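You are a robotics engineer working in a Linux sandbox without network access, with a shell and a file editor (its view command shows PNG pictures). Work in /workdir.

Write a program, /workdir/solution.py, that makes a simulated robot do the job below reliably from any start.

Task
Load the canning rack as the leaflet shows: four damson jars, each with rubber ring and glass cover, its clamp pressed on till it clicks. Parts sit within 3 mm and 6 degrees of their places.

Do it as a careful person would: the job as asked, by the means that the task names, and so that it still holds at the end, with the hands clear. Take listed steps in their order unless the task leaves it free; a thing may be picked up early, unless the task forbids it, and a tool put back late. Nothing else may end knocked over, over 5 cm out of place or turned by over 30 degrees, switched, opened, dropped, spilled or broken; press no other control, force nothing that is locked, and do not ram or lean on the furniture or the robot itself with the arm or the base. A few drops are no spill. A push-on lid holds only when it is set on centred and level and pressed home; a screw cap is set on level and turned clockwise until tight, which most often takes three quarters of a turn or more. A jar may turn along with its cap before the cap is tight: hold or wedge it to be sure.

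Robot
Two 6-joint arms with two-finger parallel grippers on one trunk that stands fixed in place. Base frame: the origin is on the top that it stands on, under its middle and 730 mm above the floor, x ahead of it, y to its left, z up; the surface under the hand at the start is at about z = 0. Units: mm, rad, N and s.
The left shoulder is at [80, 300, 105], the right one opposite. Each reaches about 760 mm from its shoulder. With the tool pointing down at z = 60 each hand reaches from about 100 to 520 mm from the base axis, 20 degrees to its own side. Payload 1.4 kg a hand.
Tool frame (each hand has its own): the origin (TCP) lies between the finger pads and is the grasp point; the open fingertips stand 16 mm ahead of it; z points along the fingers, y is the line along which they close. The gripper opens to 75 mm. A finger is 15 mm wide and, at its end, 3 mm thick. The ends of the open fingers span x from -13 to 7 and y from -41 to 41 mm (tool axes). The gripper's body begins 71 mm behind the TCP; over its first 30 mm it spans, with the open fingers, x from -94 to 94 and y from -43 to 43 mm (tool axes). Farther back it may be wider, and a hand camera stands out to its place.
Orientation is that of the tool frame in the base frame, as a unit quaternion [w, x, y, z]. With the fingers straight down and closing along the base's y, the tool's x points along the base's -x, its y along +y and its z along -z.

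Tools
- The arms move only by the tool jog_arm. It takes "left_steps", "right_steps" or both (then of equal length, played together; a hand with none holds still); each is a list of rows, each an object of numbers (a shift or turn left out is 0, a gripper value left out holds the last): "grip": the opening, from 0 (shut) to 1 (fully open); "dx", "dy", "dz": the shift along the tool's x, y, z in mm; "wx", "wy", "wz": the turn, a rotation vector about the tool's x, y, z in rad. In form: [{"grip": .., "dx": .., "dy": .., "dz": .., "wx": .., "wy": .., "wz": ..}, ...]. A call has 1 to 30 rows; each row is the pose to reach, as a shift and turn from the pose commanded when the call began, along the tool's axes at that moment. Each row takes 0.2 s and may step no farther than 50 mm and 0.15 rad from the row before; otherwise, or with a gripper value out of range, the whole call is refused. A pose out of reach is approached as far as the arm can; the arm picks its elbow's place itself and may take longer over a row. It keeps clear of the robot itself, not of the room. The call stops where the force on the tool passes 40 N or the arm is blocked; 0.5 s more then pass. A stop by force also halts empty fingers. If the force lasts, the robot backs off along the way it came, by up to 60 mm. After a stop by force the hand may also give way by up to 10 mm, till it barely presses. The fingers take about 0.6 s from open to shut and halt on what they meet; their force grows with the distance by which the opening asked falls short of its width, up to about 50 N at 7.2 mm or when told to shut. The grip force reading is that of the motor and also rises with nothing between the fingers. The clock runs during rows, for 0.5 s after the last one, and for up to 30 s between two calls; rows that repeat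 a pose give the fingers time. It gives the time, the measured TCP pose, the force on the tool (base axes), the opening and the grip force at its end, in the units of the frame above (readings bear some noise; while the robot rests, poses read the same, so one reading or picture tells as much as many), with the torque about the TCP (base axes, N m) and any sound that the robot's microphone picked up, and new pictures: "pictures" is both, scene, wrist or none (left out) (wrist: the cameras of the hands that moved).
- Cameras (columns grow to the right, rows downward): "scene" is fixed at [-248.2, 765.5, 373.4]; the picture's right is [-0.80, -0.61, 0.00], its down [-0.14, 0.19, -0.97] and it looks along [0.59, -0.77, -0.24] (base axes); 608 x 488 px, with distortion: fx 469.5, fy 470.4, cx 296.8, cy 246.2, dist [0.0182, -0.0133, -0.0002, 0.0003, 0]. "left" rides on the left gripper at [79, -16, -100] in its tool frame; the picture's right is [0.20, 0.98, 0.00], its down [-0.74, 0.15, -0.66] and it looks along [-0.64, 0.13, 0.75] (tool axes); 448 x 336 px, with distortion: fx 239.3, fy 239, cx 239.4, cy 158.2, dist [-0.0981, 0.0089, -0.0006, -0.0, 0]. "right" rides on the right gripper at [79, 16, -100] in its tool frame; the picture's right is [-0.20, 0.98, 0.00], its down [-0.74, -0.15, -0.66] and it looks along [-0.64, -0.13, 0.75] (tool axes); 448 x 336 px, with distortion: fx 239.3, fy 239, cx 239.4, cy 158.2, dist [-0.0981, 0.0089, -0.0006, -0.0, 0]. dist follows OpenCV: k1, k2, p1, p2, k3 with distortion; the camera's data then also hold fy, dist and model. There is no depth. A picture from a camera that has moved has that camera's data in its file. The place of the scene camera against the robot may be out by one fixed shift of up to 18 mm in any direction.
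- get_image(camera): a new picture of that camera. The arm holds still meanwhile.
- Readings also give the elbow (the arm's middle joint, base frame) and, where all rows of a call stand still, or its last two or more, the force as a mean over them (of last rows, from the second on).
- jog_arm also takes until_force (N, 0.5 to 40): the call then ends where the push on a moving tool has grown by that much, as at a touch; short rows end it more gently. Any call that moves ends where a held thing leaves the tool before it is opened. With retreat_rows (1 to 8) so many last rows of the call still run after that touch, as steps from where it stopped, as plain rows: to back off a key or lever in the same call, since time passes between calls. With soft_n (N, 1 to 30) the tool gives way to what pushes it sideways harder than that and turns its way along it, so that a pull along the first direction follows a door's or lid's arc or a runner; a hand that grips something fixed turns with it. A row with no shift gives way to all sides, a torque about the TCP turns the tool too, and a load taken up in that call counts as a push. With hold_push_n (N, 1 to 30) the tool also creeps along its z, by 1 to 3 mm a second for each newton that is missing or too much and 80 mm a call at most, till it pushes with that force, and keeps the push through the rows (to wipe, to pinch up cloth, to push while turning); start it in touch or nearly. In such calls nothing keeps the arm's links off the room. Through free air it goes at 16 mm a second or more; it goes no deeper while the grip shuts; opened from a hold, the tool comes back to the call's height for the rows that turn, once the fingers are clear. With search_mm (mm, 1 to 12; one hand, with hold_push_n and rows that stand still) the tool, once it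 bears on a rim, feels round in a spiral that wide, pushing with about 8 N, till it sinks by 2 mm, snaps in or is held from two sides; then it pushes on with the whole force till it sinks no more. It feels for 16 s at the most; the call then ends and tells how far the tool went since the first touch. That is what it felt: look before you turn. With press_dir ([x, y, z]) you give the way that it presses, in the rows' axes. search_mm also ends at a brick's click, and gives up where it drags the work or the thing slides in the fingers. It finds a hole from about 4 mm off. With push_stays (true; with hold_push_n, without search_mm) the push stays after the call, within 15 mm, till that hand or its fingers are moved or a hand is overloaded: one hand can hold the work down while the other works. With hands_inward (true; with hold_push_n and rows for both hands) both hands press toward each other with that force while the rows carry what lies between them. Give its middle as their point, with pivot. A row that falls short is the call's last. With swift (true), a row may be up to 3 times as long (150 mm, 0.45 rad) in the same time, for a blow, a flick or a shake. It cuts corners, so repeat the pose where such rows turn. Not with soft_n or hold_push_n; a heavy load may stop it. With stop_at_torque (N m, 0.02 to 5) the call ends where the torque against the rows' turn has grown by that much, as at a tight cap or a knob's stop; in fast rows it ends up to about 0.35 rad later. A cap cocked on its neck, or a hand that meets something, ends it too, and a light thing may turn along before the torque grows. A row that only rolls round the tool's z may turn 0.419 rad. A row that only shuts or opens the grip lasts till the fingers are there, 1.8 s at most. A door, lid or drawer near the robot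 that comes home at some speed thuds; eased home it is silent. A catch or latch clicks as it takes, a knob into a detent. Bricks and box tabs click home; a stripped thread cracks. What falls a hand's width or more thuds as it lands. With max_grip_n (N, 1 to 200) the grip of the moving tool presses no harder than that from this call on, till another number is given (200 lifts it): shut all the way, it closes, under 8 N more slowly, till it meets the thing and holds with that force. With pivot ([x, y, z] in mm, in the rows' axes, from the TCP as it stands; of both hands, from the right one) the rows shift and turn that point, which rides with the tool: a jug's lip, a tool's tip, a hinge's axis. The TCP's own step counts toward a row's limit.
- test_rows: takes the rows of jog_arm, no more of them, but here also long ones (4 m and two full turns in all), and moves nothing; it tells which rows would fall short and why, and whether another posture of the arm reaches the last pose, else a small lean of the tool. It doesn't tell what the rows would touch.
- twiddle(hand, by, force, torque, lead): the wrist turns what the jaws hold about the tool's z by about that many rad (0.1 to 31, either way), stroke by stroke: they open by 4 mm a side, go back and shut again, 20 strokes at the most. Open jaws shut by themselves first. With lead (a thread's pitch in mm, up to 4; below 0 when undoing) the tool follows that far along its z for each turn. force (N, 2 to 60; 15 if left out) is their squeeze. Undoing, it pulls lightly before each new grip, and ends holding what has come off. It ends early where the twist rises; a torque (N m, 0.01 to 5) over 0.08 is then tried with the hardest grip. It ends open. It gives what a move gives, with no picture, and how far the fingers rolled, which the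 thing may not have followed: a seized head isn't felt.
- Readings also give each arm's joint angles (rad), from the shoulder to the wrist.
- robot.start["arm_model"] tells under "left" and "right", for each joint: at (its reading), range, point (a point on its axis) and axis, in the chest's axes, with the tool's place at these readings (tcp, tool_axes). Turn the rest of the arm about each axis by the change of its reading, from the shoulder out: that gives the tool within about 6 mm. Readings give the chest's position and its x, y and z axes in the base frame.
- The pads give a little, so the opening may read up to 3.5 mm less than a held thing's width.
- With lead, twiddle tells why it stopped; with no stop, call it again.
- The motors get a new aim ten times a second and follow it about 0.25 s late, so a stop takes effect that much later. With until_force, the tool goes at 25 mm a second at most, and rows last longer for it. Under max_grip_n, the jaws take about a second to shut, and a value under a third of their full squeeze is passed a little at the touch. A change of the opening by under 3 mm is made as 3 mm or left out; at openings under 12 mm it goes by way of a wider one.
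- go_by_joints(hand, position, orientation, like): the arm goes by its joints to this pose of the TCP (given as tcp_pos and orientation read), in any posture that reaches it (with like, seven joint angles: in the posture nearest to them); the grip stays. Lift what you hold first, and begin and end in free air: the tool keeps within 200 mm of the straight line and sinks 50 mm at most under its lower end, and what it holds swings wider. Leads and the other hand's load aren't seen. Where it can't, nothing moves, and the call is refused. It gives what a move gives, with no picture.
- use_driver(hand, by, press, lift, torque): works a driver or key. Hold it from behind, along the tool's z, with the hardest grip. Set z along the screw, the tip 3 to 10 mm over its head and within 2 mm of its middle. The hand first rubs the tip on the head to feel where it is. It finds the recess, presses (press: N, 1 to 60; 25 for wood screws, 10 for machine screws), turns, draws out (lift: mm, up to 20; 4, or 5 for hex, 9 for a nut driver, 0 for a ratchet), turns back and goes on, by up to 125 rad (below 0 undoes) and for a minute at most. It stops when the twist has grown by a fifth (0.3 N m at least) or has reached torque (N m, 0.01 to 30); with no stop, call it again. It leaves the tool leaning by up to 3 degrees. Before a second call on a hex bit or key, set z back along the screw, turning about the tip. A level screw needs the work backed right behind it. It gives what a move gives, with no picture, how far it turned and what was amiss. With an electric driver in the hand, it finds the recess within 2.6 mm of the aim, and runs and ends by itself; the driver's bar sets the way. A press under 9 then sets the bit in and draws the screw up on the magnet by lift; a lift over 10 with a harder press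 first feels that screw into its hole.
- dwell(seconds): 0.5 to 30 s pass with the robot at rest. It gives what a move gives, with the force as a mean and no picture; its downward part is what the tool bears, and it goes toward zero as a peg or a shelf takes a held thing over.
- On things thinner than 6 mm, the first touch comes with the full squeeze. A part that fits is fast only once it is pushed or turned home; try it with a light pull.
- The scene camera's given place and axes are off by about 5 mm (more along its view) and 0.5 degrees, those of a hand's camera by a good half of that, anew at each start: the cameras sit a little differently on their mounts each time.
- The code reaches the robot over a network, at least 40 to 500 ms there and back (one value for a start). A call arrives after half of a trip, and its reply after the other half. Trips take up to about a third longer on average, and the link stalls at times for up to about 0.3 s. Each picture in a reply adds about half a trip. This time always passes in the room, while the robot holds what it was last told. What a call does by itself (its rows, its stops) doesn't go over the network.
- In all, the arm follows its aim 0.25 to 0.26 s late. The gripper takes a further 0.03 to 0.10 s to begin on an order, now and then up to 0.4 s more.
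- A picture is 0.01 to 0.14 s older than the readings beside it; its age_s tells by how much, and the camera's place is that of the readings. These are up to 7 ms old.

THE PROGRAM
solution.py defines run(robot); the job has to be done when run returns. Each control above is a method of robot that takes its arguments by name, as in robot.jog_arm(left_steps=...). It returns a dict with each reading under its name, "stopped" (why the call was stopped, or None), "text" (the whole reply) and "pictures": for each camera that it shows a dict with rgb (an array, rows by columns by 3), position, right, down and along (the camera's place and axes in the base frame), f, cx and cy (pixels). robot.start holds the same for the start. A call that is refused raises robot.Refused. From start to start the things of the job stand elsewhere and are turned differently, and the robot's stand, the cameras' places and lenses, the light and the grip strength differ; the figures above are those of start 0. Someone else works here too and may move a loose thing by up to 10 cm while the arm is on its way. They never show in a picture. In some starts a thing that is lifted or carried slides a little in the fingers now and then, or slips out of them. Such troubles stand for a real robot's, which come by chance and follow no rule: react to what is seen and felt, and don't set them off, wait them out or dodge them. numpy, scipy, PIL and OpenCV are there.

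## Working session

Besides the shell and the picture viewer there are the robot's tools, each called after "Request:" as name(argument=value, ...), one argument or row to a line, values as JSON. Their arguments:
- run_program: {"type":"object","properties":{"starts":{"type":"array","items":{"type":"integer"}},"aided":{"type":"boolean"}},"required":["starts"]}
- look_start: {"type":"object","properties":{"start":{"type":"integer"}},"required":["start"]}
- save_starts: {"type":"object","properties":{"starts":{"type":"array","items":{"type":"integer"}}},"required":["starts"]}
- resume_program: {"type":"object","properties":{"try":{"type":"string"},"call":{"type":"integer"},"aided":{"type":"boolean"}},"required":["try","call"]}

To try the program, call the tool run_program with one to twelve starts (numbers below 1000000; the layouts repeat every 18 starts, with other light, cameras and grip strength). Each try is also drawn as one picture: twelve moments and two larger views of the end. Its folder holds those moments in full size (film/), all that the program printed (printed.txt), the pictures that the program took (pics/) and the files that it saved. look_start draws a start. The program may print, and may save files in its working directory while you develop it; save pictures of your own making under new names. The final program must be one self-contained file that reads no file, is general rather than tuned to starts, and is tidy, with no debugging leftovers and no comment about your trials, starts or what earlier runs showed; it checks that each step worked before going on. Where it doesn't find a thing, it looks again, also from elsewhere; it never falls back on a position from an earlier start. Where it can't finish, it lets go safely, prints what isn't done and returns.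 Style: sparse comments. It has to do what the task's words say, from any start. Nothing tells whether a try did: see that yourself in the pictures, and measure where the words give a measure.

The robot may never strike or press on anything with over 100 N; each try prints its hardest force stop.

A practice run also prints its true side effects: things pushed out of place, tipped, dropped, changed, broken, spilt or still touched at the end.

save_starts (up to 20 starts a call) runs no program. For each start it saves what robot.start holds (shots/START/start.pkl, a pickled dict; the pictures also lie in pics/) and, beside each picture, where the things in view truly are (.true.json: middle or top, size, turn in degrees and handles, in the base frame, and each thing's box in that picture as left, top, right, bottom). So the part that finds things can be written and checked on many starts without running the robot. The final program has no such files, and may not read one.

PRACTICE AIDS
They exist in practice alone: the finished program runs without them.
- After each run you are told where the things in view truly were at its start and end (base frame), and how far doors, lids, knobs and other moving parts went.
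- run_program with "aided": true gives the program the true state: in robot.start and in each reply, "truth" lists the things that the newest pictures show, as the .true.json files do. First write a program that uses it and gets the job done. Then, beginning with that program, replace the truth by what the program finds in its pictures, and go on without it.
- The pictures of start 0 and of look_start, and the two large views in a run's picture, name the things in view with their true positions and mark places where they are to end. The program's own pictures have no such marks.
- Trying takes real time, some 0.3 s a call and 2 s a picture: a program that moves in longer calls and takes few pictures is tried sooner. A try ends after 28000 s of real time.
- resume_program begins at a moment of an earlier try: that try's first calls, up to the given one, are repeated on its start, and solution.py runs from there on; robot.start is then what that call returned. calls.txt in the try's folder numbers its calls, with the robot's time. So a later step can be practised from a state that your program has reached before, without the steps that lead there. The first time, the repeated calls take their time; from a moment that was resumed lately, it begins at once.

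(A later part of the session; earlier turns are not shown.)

```bash
cd /workdir && wc -l src/*.py && cat src/j_job.py
```

```text
  194 src/a_kin.py
  250 src/b_arm.py
  216 src/c_view.py
  147 src/d_rack.py
  133 src/e_room.py
  259 src/f_things.py
  173 src/g_bench.py
  176 src/h_find.py
  102 src/h_plan.py
  234 src/i_hands.py
  234 src/j_job.py
    9 src/z_run.py
 2127 total


# ------------------------------------------------------------------ the job

STEPS = (Jar, Ring, Cover, Clamp)


class Loader(Hands):
    def loose(self, kind):
        return [thing for thing in self.things if isinstance(thing, kind) and thing.cup is None]

    def lacking(self, kind):
        return len(CUPS) - sum(isinstance(thing, kind) for thing in self.things)

    def collect(self, kind, views, confirm=True):
        """Adds the parts of a kind that the views show and that are not yet known."""
        views = [self.unobstructed(view) for view in views]
        places = self.spots(kind, views, self.lacking(kind) + kind.decoys)
        found = [self.recognise(kind, place, views, kind.reach) for place in places]
        for thing, score, _ in sorted(found, key=lambda f: -f[1]):
            if score > kind.likely - .08: say('found', thing.name, score, thing.middle, thing.tilt)
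            if self.lacking(kind) and all(norm(thing.middle - other.middle) > 34 for other in self.things):
                if score > kind.likely - .07 and self.inspect(thing, .05) if confirm else score > kind.likely:
                    self.things.append(thing)
                    self.note_stand(thing)

    def note_stand(self, thing):
        foot = thing.middle * [1, 1, 0]
        if all(fixture.distance(foot + 20 * UP) > 15 for fixture in self.fixtures):
            if isinstance(thing, Ring) and thing.on_stand:
                self.fixtures.append(Solid(frame(foot), BOARD_Z, 29.5, 33))
            elif isinstance(thing, Cover) and thing.level and 20 < thing.T[2, 3] < 26:
                self.fixtures.append(Solid(frame(foot), BOARD_Z, 26, 19))

    def survey(self):
        views = self.tune() + self.views_of(self.ground(30, 110), (250, 320), 3)
        self.balance(views)
        for kind in STEPS:
            self.collect(kind, views, confirm=False)
        for kind in STEPS:
            self.search(kind)

    def search(self, kind, near=None):
        """Looks for lacking parts, first round a place, then all over the bench."""
        ground = self.ground(25, 130)
        areas = [ground[::2], ground] if near is None else [ground[norm((ground - near)[:, :2]) < 135], ground]
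        for points in areas:
            self.unknown_height = 85. * bool(self.lacking(Jar))
            if self.lacking(kind) and len(points):
                self.collect(kind, self.views_of(points, (225, 290), 3))
        self.unknown_height = 0.

    def seat(self, kind, cup):
        return self.rack @ frame(CUPS[cup] + kind.seat * UP, about(2, np.pi / 2))

    def sits_well(self, thing, goal):
        """Measures from several sides how a part sits on the rack."""
        thing.T = goal
        for _ in range(2):
            views = [view.shifted(pos(goal) - pos(self.as_seen(view, goal))) for view in self.close_views(thing)]
            T, share = seek(thing, views, goal, [4, 4, 2, 6, 6, 4 * isinstance(thing, Clamp)], pos(goal))
            if share > thing.plain:
                break
        for view in views: note('fit', n=view.n, kind=thing.name, T=T)
        thing.T, shift = T, pos(T) - pos(goal)
        say('check', thing.name, shift, thing.tilt, share, TRUTH(thing, self.arms[0], 0, 1))
        if share < thing.plain:
            thing.T = goal
            raise Missing(f'the {thing.name} is not in its place')
        return np.all(np.array([norm(shift[:2]), shift[2], thing.tilt]) < thing.allowed)

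    def square_up(self, thing, goal):
        """Shuts the fingers lightly across a jar's flange, which centres a ring or cover that lies askew on it."""
        offset = pos(thing.T) - pos(goal) - 20 * thing.T[:3, 2]
        middle = pos(goal) + (Ring.seat - thing.seat) * UP
        axes = np.array([tool_axes(*a) for a in product(range(0, 360, 15), (0, 12, 24, 34), (0,))])
        tools = frame(middle - (FINGERTIP - 7) * axes[..., 2], axes)
        aside = 1 - np.abs(axes[:, :2, 1] @ unit(offset[:2]))
        under = [other for other in self.things if norm((other.middle - middle)[:2]) < 15]
        costs = [self.effort(arm, tools, OPENING, under) + 8 * aside for arm in self.arms]
        side, k = np.unravel_index(np.argmin(costs), np.shape(costs))
        arm, tool = self.arms[side], tools[k]
        if np.isinf(np.min(costs)):
            raise Trouble(f'no way to centre the {thing.name}')
        arm.grip(OPENING)
        self.hover(arm, tool, self.space(arm), 40)
        self.descend(arm, self.as_seen(arm.look(), tool), 20)
        arm.grip(54, 8)
        self.let_go(arm, OPENING, 40)

    def snap(self, arm, clamp):
        """Presses the held clamp down until it is heard to snap."""
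        for force in (12., 20., 27., 34.):
            resting, arm.sounds = arm.read.copy(), ''
            arm.press(pos(clamp.T), force * np.array([.3, .55, .8, 1, 1, 1]))
            say('press', force, arm.force, arm.stop, arm.sounds, TRUTH(clamp, arm, 1))
            arm.send([resting] * 2)
            if re.search('snap|click', arm.sounds):
                return True
        return False

    def mount(self, thing, cup):
        """Brings a loose part to its place on the rack, and checks it there."""
        kind = type(thing)
        goal = self.seat(kind, cup)
        aim = shifted(goal, 9 * UP * (kind is Ring))
        arm = self.fetch(thing, aim)
        for _ in range(3):
            if self.put(arm, thing, aim, on_rack=True) and (kind is not Clamp or self.snap(arm, thing)):
                break
            arm.ease()
            self.rise(arm, thing.sunk + 12)
        else:
            raise Trouble(f'the {thing.name} did not go home')
        self.release(arm)
        for _ in range(4):
            well = self.sits_well(thing, goal)
            if well or kind is Clamp:
                if not well:
                    print(f'The clamp of cup {cup + 1} has snapped on, but seems to sit askew.')
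                thing.T, thing.cup = goal, cup
                return
            if kind is Jar or norm(pos(thing.T) - pos(goal)) > 9:
                break
            self.square_up(thing, goal)
        raise Trouble(f'the {thing.name} does not sit well')

    def choose(self, kind, cup):
        """The loose part for a cup, with the cups that come after it in mind."""
        if not self.loose(kind):
            self.search(kind)
        things = self.loose(kind)
        if not things:
            raise Trouble(f'no {kind.name} was found')
        for thing in things:
            if norm((thing.middle - pos(self.seat(kind, cup)))[:2]) < 45:
                return thing
        for thing in things:
            thing.holds = kind.holds
        first = np.array([self.taking(thing)[0] for thing in things])[:, None]
        last = np.array([self.seating(things[0], self.seat(kind, later)) for later in range(cup, len(CUPS))])
        costs = np.minimum(np.minimum((first + last).min((2, 3)), first.min((2, 3)) + 8), 30)
        costs[:, 0] += .2 * costs[:, 0] + [5 * thing.failures - 99 for thing in things]
        rows, columns = linear_sum_assignment(costs)
        return things[rows[columns.argmin()]]

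    def hemmed_in(self, thing):
        """Whether the loaded jars would keep the hands from a part."""
        loaded = [Solid(self.seat(Jar, cup), 0, Clamp.seat + Clamp.high + 8, Clamp.radius + 4) for cup in range(len(CUPS))]
        now = self.taking(thing)[0].min()
        self.fixtures += loaded
        later = self.taking(thing)[0].min()
        del self.fixtures[-len(loaded):]
        return later > now + 3

    def make_way(self):
        """Moves the parts that could not be taken later."""
        for _ in range(6):
            for thing in [thing for thing in self.things if not isinstance(thing, Jar) and self.hemmed_in(thing)][:1]:
                try:
                    if self.relocate(thing):
                        self.fetch(thing, self.seat(type(thing), 0), direct=False)
                except Trouble as trouble:
                    say('TROUBLE', repr(trouble))
                    self.free_hands()

    def load(self, kind, cup):
        """Tries a few times to get a part of a kind onto a cup; tells what kept it from that."""
        reason = None
        for _ in range(8):
            thing = None
            try:
                thing = self.choose(kind, cup)
                if self.relocate(thing):
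                    self.mount(thing, cup)
                    return None
                reason = f'the {kind.name} kept going missing'
            except Trouble as trouble:
                reason = trouble
                say('TROUBLE', repr(trouble))
                if thing is None:
                    break
                thing.failures += 1
                self.free_hands()
                self.relocate(thing)
        return reason

    def relocate(self, thing):
        """Makes sure of how a loose part lies, and searches for it if it is gone."""
        if self.inspect(thing, .04 * min(thing.failures, 3)):
            return True
        say('GONE', thing.name, thing.middle)
        self.things.remove(thing)
        self.search(type(thing), thing.middle)
        return False

    def free_hands(self):
        for arm in self.arms:
            if arm.aim is not None:
                arm.shunned.append(arm.aim)
            try:
                arm.ease()
                if arm.held:
                    self.set_aside(arm)
                elif arm.aim is not None:
                    self.rise(arm, 25)
            except Trouble as trouble:
                say('TROUBLE2', repr(trouble))
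            self.let_go(arm, OPENING, 0)

    def work(self):
        self.survey()
        keep(self)
        self.make_way()
        self.fill(STEPS)

    def fill(self, steps):
        cups = list(range(len(CUPS)))
        for kind in steps:
            for cup in list(cups):
                if any(isinstance(t, kind) and t.cup == cup for t in self.things): continue
                reason = self.load(kind, cup)
                if reason:
                    print(f'Not done: cup {cup + 1} lacks its {kind.name} and what goes on it ({reason}).')
                    cups.remove(cup)
                keep(self)

    def withdraw(self):
        self.free_hands()
        for arm in sorted(self.arms, key=lambda arm: -norm(arm.angles - arm.parked)):
            try:
                self.park(arm)
            except Trouble:
                self.rise(arm, 100)
```

```bash
cd /workdir && cat src/i_hands.py
```

```text
# ------------------------------------------------------- taking and placing

SLIDE = (6, 0, 7, 0, 12, 0)


def in_hand(thing, view):
    """The hold as the camera shows it, and how well that fits."""
    start, pivot, axes = view.tool @ inv(thing.hold), apply(view.tool, [[0, 0, 10]])[0], np.kron(np.eye(2), rot(view.tool))
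    firm, slid = (seek(thing, [view], start, axes * slack, pivot) for slack in (thing.slack, np.maximum(thing.slack, SLIDE)))
    T, share = slid if slid[1] > firm[1] + .14 else firm
    if slid[1] > firm[1] + .14: say('SLID', firm[1], slid[1])
    return inv(T) @ view.tool, share


class Hands(Planner):
    def hover(self, arm, tool, space, rise):
        """Brings the hand to a pose over a tool frame, no higher than it can reach."""
        for part in (1, .85, .7):
            over = shifted(tool, part * rise * way_out(tool))
            a = arm.solve(over)
            if arm.room(a) > -.02 and space.clearance(a) > 0:
                self.park(self.other(arm))
                try:
                    self.travel(arm, a, space)
                finally:
                    arm.aim = tool
                arm.settle(over, across=2.5, height=3, tilt=2, tries=2)
                return over
        arm.shunned.append(tool)
        raise Trouble('no room for the hand')

    def depth_in(self, thing, tool):
        """How far the open fingers have to rise to clear a part."""
        up = way_out(tool)
        tips = apply(tool, [[x, 0, FINGERTIP] for x in (-6.5, 6.5)])
        return (apply(thing.T, thing.corners) @ up).max() - (tips @ up).min()

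    def approach(self, arm, thing, tool, gap):
        """Brings open fingers to a tool frame at a part, going by a look from just above."""
        hold = inv(thing.T) @ tool
        if abs(arm.gap - gap) > 3:
            arm.grip(gap)
        depth = min(self.depth_in(thing, tool), thing.high - thing.low + 8)
        self.hover(arm, tool, self.space(arm), depth + 20)
        view = arm.look()
        T, share = seek(thing, [view], thing.T, self.doubt(thing, 3), thing.middle)
        say('locate', thing.name, share, 'moved', pos(T) - pos(thing.T), 'to', pos(T))
        note('fit', n=view.n, kind=thing.name, T=T)
        if share < thing.sure:
            raise Missing(f'the {thing.name} is not there')
        change, thing.T = inv(thing.T) @ T, T
        tool = T @ hold
        if norm(pos(change)) > 5 or norm(turn_vec(rot(change))) > .15 or np.isinf(self.effort(arm, tool[None], gap, [thing], 2)):
            raise Moved(f'the {thing.name} lies otherwise')
        self.descend(arm, tool, depth)
        return tool, depth

    def descend(self, arm, tool, depth):
        for left in (depth + 3, depth / 2, 0):
            goal = shifted(tool, left * way_out(tool))
            free = arm.straight(goal, 10)
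            if free:
                arm.settle(goal, (0, 0, 10), across=.9, height=1.2 if left == 0 else 2.5, tilt=1.5, tries=6)
            if not free or (norm(arm.force) > TOUCH and norm(pos(goal) - pos(arm.pose)) > 2.5):
                say('blocked', left, pos(goal) - pos(arm.pose), arm.force, arm.torque)
                raise Trouble('the hand met something')
        arm.ease()

    def take(self, arm, thing, k, tool):
        """Takes a part up by one of its holds."""
        tool, depth = self.approach(arm, thing, tool, thing.holds.gaps[k])
        if isinstance(thing, Ring) and thing.T[2, 3] - self.floor(thing.middle) < 2 and thing.level:
            arm.sink(3.5, touching=True)
            arm.ease()
            tool = shifted(tool, UP * (pos(arm.pose) - pos(tool)))
        off = inv(tool) @ arm.pose
        thing.width = thing.holds.widths[k]
        arm.grip(0, thing.squeeze)
        say('shut', arm.gap, 'off', pos(off), np.degrees(turn_vec(rot(off))), TRUTH(thing, arm))
        if abs(arm.gap - thing.width) > 2.5 + thing.width / 20:
            self.let_go(arm, thing.holds.gaps[k], depth + 15)
            raise Missing(f'the fingers missed the {thing.name}')
        thing.hold = inv(thing.T) @ tool @ frame(pos(off) * [1, 0, 1], about(1, turn_vec(rot(off))[1]))
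        arm.held = thing
        arm.straight(shifted(arm.pose, 25 * way_out(tool)), 10)

    def let_go(self, arm, gap, rise):
        arm.ease()
        if arm.held:
            arm.held.hold = arm.held = None
        if abs(arm.gap - gap) > 1:
            arm.grip(gap)
        if rise:
            self.rise(arm, rise)

    def rise(self, arm, height):
        for part in (1, .6, .3):
            goal = shifted(arm.pose, part * height * way_out(arm.pose))
            if np.all(arm.room(arm.line(arm.pose, goal)[1:]) > -.05):
                return arm.straight(goal, 10)

    def setting(self, arm, thing, goal, near=None):
        """The tool frame that sets a held part at its goal, if need be with the part a little askew."""
        for askew in (0, 2, 4, 7, 10):
            leans = moved(goal, np.c_[np.zeros((8, 3)), circle(askew, 0, 8)], pos(goal))[:8 if askew else 1]
            tools = (leans[:, None] @ (thing.turns if near is None else thing.fine_turns) @ thing.hold).reshape(-1, 4, 4)
            change = 0 if near is None else norm(turn_vec(rot(tools) @ rot(near).T))
            if near is not None:
                tools, change = tools[np.argsort(change)[:150]], np.sort(change)[:150]
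            cost = self.effort(arm, tools, arm.gap + 8, [thing], 3) + 8 * change
            if cost.min() < np.inf:
                return tools[cost.argmin()]
        raise Trouble(f'the {thing.name} lies awkwardly in the hand')

    def as_seen(self, view, goal):
        """A frame on the rack, corrected by where a view has the rack."""
        T = track_rack(view, self.rack)
        return goal if T is None else shifted(goal, pos(T @ inv(self.rack) @ goal) - pos(goal))

    def put(self, arm, thing, goal, on_rack=False):
        """Lowers a held part onto a frame; tells whether it got down."""
        sunk = thing.sunk if on_rack else 0.
        tool = self.setting(arm, thing, goal)
        for _ in range(3):
            self.hover(arm, tool, self.space(arm, [thing], held=held_balls(thing)), sunk + 22)
            view = arm.look()
            seen, share = in_hand(thing, view)
            off = inv(thing.hold) @ seen
            say('in hand', share, pos(off), np.degrees(turn_vec(rot(off))), 'gap', arm.gap, 'at', (view.tool @ inv(seen) @ np.r_[thing.centre, 1])[:3], TRUTH(thing, arm))
            note('fit', n=view.n, kind=thing.name, T=view.tool @ inv(seen))
            if share > thing.sure:
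                thing.hold = seen
            hidden = apply(view.tool @ inv(thing.hold), thing.corners)
            aimed = self.as_seen(view.without(hidden), goal) if on_rack else goal
            before, tool = tool, self.setting(arm, thing, aimed, tool)
            if norm(turn_vec(rot(tool) @ rot(before).T)) < .08 and norm(pos(tool) - pos(before)) < 8:
                break
        foot = apply(inv(thing.hold), [[0, 0, thing.low]])[0]
        entry = shifted(tool, [0, 0, sunk])
        start = arm.above(entry, 4.5)
        arm.straight(shifted(start, [0, 0, 2]), 8)
        ok = arm.settle(start, foot, across=.5, height=1.5, tilt=1.5, tries=12)
        say('entry', ok, apply(arm.pose, [foot])[0] - apply(start, [foot])[0], 'want', pos(aimed), TRUTH(thing, arm, 1))
        if norm(arm.force) < TOUCH:
            arm.sink((apply(arm.pose, [foot]) - apply(entry, [foot]))[0, 2] + 2.5, touching=True)
        if sunk and norm(arm.force) < TOUCH:
            arm.straight(shifted(tool, [0, 0, -2.5]), 6, touching=True)
        say('down', apply(arm.pose, [foot])[0] - apply(tool, [foot])[0], arm.force, TRUTH(thing, arm, 1))
        thing.T = tool @ inv(thing.hold)
        return (apply(arm.pose, [foot]) - apply(tool, [foot]))[0, 2] < (thing.standoff if on_rack else 7.5)

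    def release(self, arm):
        self.let_go(arm, min(arm.gap + (6 if arm.gap < 8 else 14), OPENING), self.depth_in(arm.held, arm.pose) + 20)

    def unseat(self, ring, goal):
        """Tips a ring over its stand's boss, which leaves no room for a finger inside it."""
        choices = []
        for arm, k, flip, lean in product(self.arms, range(4), (0, 180), (-15, 0, 15)):
            axes = rot(self.rack) @ about(2, k * np.pi / 2)
            R = axes @ tool_axes(0, lean, flip)
            tool = frame(ring.middle - 8.5 * R[:, 2], R)
            tipped, leaning = (frame(ring.middle + axes @ [0, -10.3, lift], axes @ about(0, np.radians(tilt)))
                               for lift, tilt in ((5, 15), (0, 28)))
            tipped = tipped @ inv(frame(ring.middle, axes)) @ tool
            leaning = leaning @ frame(-ring.centre)
            cost = self.effort(arm, np.array([tool, tipped]), OPENING, [ring]).sum()
            if cost < np.inf:
                first, last = self.ways(arm, ring, np.array([leaning, goal]))[0]
                cost += np.min(first + np.minimum(last, 2 * RELAY_COST))
            choices.append((cost, arm, tool, tipped, leaning, axes[:, 1]))
        cost, arm, tool, tipped, leaning, raised = min(choices, key=lambda c: c[0])
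        say('unseat', cost, arm.side, raised)
        if np.isinf(cost):
            raise Trouble('no way to take the ring')
        before = ring.middle
        self.approach(arm, ring, tool, OPENING)
        arm.grip(55, 6)
        tipped = shifted(tipped, pos(arm.pose) - pos(tool))
        arm.straight(shifted(tipped, 10.3 * raised), 6)
        arm.settle(shifted(tipped, 10.3 * raised), (0, 0, 8.5), across=2.5, height=1.2, tilt=2.5, tries=2)
        say('tipped', arm.gap, TRUTH(ring, arm, 1))
        arm.straight(tipped, 2, touching=True)
        say('shifted', arm.gap, pos(arm.pose) - pos(tipped), TRUTH(ring, arm, 1))
        self.let_go(arm, OPENING, 30)
        ring.T = shifted(leaning, ring.middle - before)
        if not self.inspect(ring):
            raise Missing('the ring is not there')

    def fetch(self, thing, goal, direct=True):
        """Gets a part into a hand that can set it at its goal, putting it down on the way if no one hold will do.

        If it is not to go there directly, it is left where it is first put down."""
        for _ in range(12):
            try:
                if thing.on_stand:
                    self.unseat(thing, goal)
                    continue
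                arm, k, tool, stop = self.plan(thing, goal, direct)
                say('---', thing.name, thing.middle, arm.side, 'hold', k, 'lean', angle_between(tool[:3, 2], -UP), 'stop', None if stop is None else (pos(stop), angle_between(stop[:3, 2], UP)))
                self.take(arm, thing, k, tool)
            except Moved:
                continue
            if stop is None:
                return arm
            if not self.put(arm, thing, stop):
                self.fixtures.append(Solid(frame(pos(stop) * [1, 1, 0]), 0, 35, 25))
                raise Trouble(f'something is in the way of the {thing.name}')
            self.release(arm)
            if isinstance(thing, Ring) and not self.inspect(thing):
                raise Missing('the ring is not there')
            if not direct:
                return None
        raise Trouble(f'the {thing.name} did not get there')

    def set_aside(self, arm):
        """Puts down what a hand still holds, on a free place if it can."""
        thing = arm.held
        self.rise(arm, 30)
        rests = [thing.resting(place, R) for place in self.free_places(thing) for R in thing.rests]
        costs = [self.effort(arm, rest @ thing.turns @ thing.hold, arm.gap + 14, [thing]).min() for rest in rests]
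        for k in [k for k in np.argsort(costs)[:3] if costs[k] < np.inf]:
            try:
                if self.put(arm, thing, rests[k]):
                    return self.release(arm)
                arm.ease()
                self.rise(arm, 30)
            except Trouble:
                if not arm.held:
                    raise
        arm.sink(min(arm.pose[2, 3], 150), until_force=10.)
        thing.T = arm.pose @ inv(thing.hold)
        self.release(arm)
```

```bash
cd /workdir && cat src/b_arm.py; cat dev/o.sh dev/sum.sh dev/build.sh
```

```text
# ------------------------------------------------------------------- an arm

FRICTION_LAG = np.radians([.3, .95, .85, .9, .7, .75])
GEAR_PLAY = np.radians([.17, 0, 0, .06, .1, .13])
SAG = np.radians([0, .03, .01, .3, .6, 3.])
SERVO_STIFFNESS = np.array([80., 80., 80., 10., 10., 10.])
OPENING = 75.
TOUCH = 11.


class Arm:
    """One arm. Poses and angles here are the true ones, as far as the calibration tells."""

    def __init__(self, robot, side):
        self.robot, self.side = robot, side
        self.sign = 1 if side == 'left' else -1
        self.base = self.nominal_base = frame([60., 300. * self.sign, 105.])
        self.offsets, self.shift = np.zeros(6), np.zeros(3)
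        s = self.sign
        axes = np.array([[.204 * s, .979, 0], [-.739, .154 * s, -.656], [-.643, .133 * s, .754]]).T
        self.nominal_mount = frame([78.8, -16.3 * s, -100.2], Rotation.from_matrix(axes).as_matrix())
        self.mount = self.nominal_mount
        self.home = inverse(self.base, frame([398, 294 * s, 122], DOWN))
        self.parked = np.radians([60. * s, -8, -8, -30, 0, 0])
        self.barred, self.shunned, self.aim = np.zeros((0, 6)), [], None
        self.held, self.tint = None, np.zeros(3)
        self.play = np.zeros(6)
        self.read = self.view = None
        self.sounds, self.stop = '', None
        self.take(robot.start)
        self.command = self.read.copy()
        self.doubt = 1.

    def take(self, reply):
        key = self.side + '_'
        q, s = reply[key + 'joint angles'], self.sign
        a = np.array([-s * q[0], q[1], q[3] - np.pi / 2, q[4] - np.pi / 2, s * (q[5] - np.pi / 2), s * q[6]])
        p = pos(forward(self.nominal_base, a))
        J = jacobian(self.nominal_base, a, p)
        a += J.T @ np.linalg.solve(J @ J.T + 300. ** 2 * np.eye(3), reply[key + 'tcp_pos'] - p)
        if self.read is not None:
            self.play = np.clip(self.play - (a - self.read), -GEAR_PLAY, GEAR_PLAY)
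        self.read = a
        self.gap = reply[key + 'finger_gap']
        self.force, self.torque = (np.array(reply[key + name], float) for name in ('force', 'wrist_torque'))
        self.sounds += ' '.join(re.findall(r'heard:.*', reply['text']))

    def bend(self, a):
        return SAG * gravity_torque(self.base, a, self.held.mass if self.held else 0.)

    @property
    def uncorrected(self):
        return self.read + self.play + self.bend(self.read)

    def error(self, reading):
        return self.offsets + shifting(self.base, reading, self.shift)

    @property
    def angles(self):
        return self.uncorrected + self.error(self.uncorrected)

    @property
    def pose(self):
        return forward(self.base, self.angles)

    def reading(self, a, rounds=1):
        r = a - self.error(a - self.offsets)
        for _ in range(rounds - 1):
            r = .3 * r + .7 * (a - self.error(r))
        return r

    def to_read(self, a):
        r = self.reading(a, 8)
        return r - self.bend(r)

    def room(self, a):
        """How far (rad) the nearest joint is from its end; negative out of range."""
        room, there = np.full(a.shape[:-1], -1.), ~np.isnan(a).any(-1)
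        r = self.reading(a[there])
        room[there] = np.minimum(r - JOINT_LOW, JOINT_HIGH - r).min(-1)
        return room

    def solve(self, T):
        return inverse(self.base, T)

    def line(self, start, goal):
        n = 2 + int(max(norm(pos(goal) - pos(start)) / 6, norm(turn_vec(rot(goal) @ rot(start).T)) / .04))
        return self.solve(blend(start, goal, np.linspace(0, 1, n)))

    def send(self, commands, grip=None, **options):
        """Play joint commands as rows; tells whether all of them ran."""
        commands = np.clip(np.atleast_2d(commands), JOINT_LOW - .03, JOINT_HIGH + .03)
        chain = [self.command]
        for c in commands:
            step = inv(forward(self.base, chain[-1])) @ forward(self.base, c)
            n = 1 + int(max(norm(pos(step)) / 46, norm(turn_vec(rot(step))) / .14))
            chain += list(np.linspace(chain[-1], c, n + 1)[1:])
        for first in range(1, len(chain), 30):
            part = np.array(chain[first:first + 30])
            steps = inv(forward(self.base, self.command)) @ forward(self.base, part)
            rows = [dict(zip(('dx', 'dy', 'dz', 'wx', 'wy', 'wz'), row))
                    for row in np.c_[pos(steps), turn_vec(rot(steps))].tolist()]
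            if grip is not None:
                rows[0]['grip'] = float(np.clip(grip / OPENING, 0, 1))
            reply = self.robot.jog_arm(**{self.side + '_steps': rows}, **options)
            self.take(reply)
            self.stop = reply['stopped']
            if self.stop or 'out of reach' in reply['text']:
                if 'would meet' in reply['text']:
                    self.barred = np.r_[self.barred, [self.angles + .17 * unit(part[-1] - self.read)]]
                way = np.linspace(np.r_[[self.command], part[:-1]], part, 12).reshape(-1, 6)
                here = pos(forward(self.base, self.read))
                self.command = way[np.argmin(norm(pos(forward(self.base, way)) - here))]
                if not self.stop or 'the measured one' in self.stop or norm(pos(forward(self.base, self.command)) - here) > 20:
                    self.command = self.read.copy()
                self.doubt = 1.
                if self.held:
                    self.take(self.robot.dwell(seconds=1.))
                    self.check_hold()
                return False
            self.command = part[-1]
            self.check_hold()
        return True

    def check_hold(self):
        thing = self.held
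        if thing and self.gap < thing.width - 2.5 - thing.width / 10:
            thing.T = self.pose @ inv(thing.hold)
            self.held = thing.hold = None
            raise Missing(f'the {thing.name} slipped out')

    def drive(self, targets, hold=1, touching=False, **options):
        """Follow joint readings, leading each joint by its friction."""
        at, lead, run = self.read.copy(), np.zeros(6), np.zeros(6)
        start, commands = at.copy(), []
        for target in targets:
            move = target - at
            going = np.abs(move) > 1e-3
            run = np.where(going, np.where(move * run > 0, run, 0) + move, run)
            lead = np.where(going, np.sign(move), lead)
            at = np.where(going, target, at)
            commands.append(at + lead * FRICTION_LAG)
        done = self.send(commands + commands[-1:] * hold, **options)
        if done and not touching and norm(self.force) < TOUCH:
            miss = self.read - at
            sliding = (np.abs(run) > .015) | ((lead != 0) & (np.abs(self.read - start) > .002) & (miss * lead > 0))
            stuck = (lead != 0) & (miss * lead < 0)
            self.command = self.command + np.where(sliding | stuck, max(self.doubt, .6) * miss, 0)
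            self.doubt *= .7
        return done

    def follow(self, path, speed=35., **options):
        """Along true joint angles, easing in and out; speed in mm a row."""
        path = np.r_[[self.angles], path]
        T = forward(self.base, path)
        spin = norm(turn_vec(rot(T[1:]) @ rot(T[:-1]).swapaxes(-1, -2)))
        swing = np.abs(np.diff(path, axis=0)).max(1)
        along = np.r_[0, np.cumsum(np.maximum(norm(np.diff(pos(T), axis=0)), 280 * np.maximum(spin, swing)) + 1e-6)]
        n = int(along[-1] / speed) + 1
        weights = np.r_[.5, np.ones(n - 1), .5, .2] if n > 1 else np.array([.7, .3])
        marks = np.cumsum(weights) / weights.sum() * along[-1]
        targets = np.stack([np.interp(marks, along, path[:, j]) for j in range(6)], 1)
        targets = self.to_read(targets)
        targets[-1] += GEAR_PLAY * np.sign(targets[-1] - targets[max(len(targets) - 3, 0)])
        return self.drive(targets, **options)

    def straight(self, goal, speed=20., **options):
        path = self.line(self.pose, goal)[1:]
        if np.any(self.room(path) < -.06):
            raise Trouble('out of reach')
        return self.follow(path, speed, **options)

    def settle(self, goal, point=(0, 0, 0), across=.8, height=1.5, tilt=1.2, tries=9):
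        """Nudge the joints until a point of the tool is where the goal has it."""
        target = apply(goal, [point])[0]
        whole = self.solve(goal)
        for k in range(tries):
            T = self.pose
            error = target - apply(T, [point])[0]
            off = np.degrees(norm(turn_vec(rot(goal) @ rot(T).T)))
            if norm(error[:2]) < across and abs(error[2]) < height and off < tilt + .15 * k:
                return True
            if norm(self.force) > TOUCH:
                break
            if (off > tilt + .15 * k or norm(error) > 6) and not np.isnan(whole).any():
                move = whole - self.angles
                move *= np.abs(move) > np.radians([.12, .15, .2, .3, .3, .4])
            else:
                J = jacobian(self.base, self.angles, target)
                move, best = None, np.inf
                scale = np.array([1, 1, across / height])
                for n in (1, 2, 3):
                    for joints in map(list, combinations(range(5), n)):
                        d = np.linalg.lstsq(J[:, joints] * scale[:, None], error * scale, rcond=None)[0]
                        jitter = .003 * norm(J[:, joints].T * scale)
                        cost = (norm((J[:, joints] @ d - error) * scale) ** 2 + jitter @ jitter
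                                + 3000 * np.sum((d - np.nan_to_num(whole - self.angles)[joints]) ** 2)
                                - 3000 * np.sum(np.nan_to_num(whole - self.angles)[joints] ** 2))
                        if cost < best:
                            move, best = np.zeros(6), cost
                            move[joints] = d
            self.nudge(move)
        return False

    def nudge(self, move, **options):
        slack = np.where(np.abs(move) > 1e-3, self.play + GEAR_PLAY * np.sign(move), 0)
        return self.drive([self.read + move + slack], **options)

    def above(self, goal, rise):
        """The pose from which the shoulder alone lowers the tool by about rise onto the goal."""
        a = self.solve(goal)
        if np.isnan(a).any():
            raise Trouble('out of reach')
        a[1] -= rise / max(norm(jacobian(self.base, a, pos(goal))[:, 1]), 150)
        return forward(self.base, a)

    def sink(self, depth, **options):
        """Down by the shoulder alone, which keeps the other joints' friction out of it."""
        lever = max(norm(jacobian(self.base, self.angles, pos(self.pose))[:, 1]), 150)
        steps = np.linspace(0, depth / lever, 2 + int(abs(depth) / 4))[1:]
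        return self.drive(self.read + np.outer(steps, np.eye(6)[1]), **options)

    def press(self, point, newtons):
        """Presses down at a point, each joint aiming as far ahead as its share of the load will bend it."""
        torque = -jacobian(self.base, self.angles, point)[2] / 1000
        lag = FRICTION_LAG * np.tanh(torque / .02)
        self.send([self.read + lag + force * torque / SERVO_STIFFNESS for force in newtons])

    def ease(self):
        """Takes the push off whatever the hand bears on."""
        for _ in range(5):
            if norm(self.force) > 8:
                _, axes, T = joint_lines(self.base, self.angles)
                load = self.force @ jacobian(self.base, self.angles, pos(T)) / 1000 + axes @ self.torque
                self.send([self.command + .7 * load / SERVO_STIFFNESS] * 2)

    def grip(self, gap, squeeze=200):
        reply = self.robot.jog_arm(**{self.side + '_steps': [{'grip': float(np.clip(gap / OPENING, 0, 1))}] * 3},
                                   max_grip_n=squeeze)
        self.take(reply)
        return self.gap

    def look(self):
        reply = self.robot.get_image(camera=self.side)
        if self.side + '_joint angles' in reply:
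            self.take(reply)
        self.view = View(reply['pictures'][self.side], self)
        return self.view
#!/bin/sh
grep -v STATE /workdir/runs/$1/out.txt | sed 's/ size.*//; s/; the commanded.*one//; s/stopped in row//; s/  */ /g; s/\.0\([],]\)/\1/g' | cut -c1-${2:-200}
#!/bin/sh
# sum.sh runprefix : troubles of each start
cd /workdir; for d in runs/$1_start*; do echo "== ${d#runs/} $(tail -1 $d/out.txt)"; grep -E 'TROUBLE|GONE|SLID|blocked|Error' $d/out.txt | sed "s/TROUBLE //; s/Trouble(//; s/Missing(//; s/[')]//g; s/  */ /g; s/the //g" | cut -c1-${2:-70} | head -${3:-14} | tr '\n' ';'; echo; done
#!/bin/sh
# build.sh [extra files]: dev build (extra files may override run)
cd /workdir
cat src/*.py dev/aid.py "$@" dev/rec.py > solution.py
(cat src/*.py; echo 'say=note=keep=TRUTH=lambda *a,**k:None') > dev/lib.py
python3 -m py_compile solution.py
```

```bash
cd /workdir && ls runs/ | head -40; ls runs/033_start53 runs/033_start53/film; dev/o.sh 033_start53 330 | awk '/clamp/ {f=1} f' | grep -n '' | sed -n '1,200p' | grep -A60 -m1 -e '--- spring clamp' | cut -c1-330
```

```text
029_start18
029_start21
029_start23
029_start25
029_start26
029_start27
029_start28
029_start29
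029_start30
029_start32
030_start13
030_start2
030_start4
030_start7
031_start0
031_start1
031_start3
031_start4
031_start5
031_start7
032_start39
032_start41
032_start42
032_start44
032_start45
032_start46
032_start47
032_start48
032_start50
032_start51
032_start52
032_start53
033_start39
033_start41
033_start42
033_start44
033_start45
033_start46
033_start47
033_start48
runs/033_start53:
calls.txt
film
film.png
log.pkl
out.txt
pics
printed.txt
solution.py

runs/033_start53/film:
00_0s.png
01_112s.png
02_254s.png
03_612s.png
04_1040s.png
05_1431s.png
06_2176s.png
07_2817s.png
08_3463s.png
09_4262s.png
10_4977s.png
11_5945s.png
```

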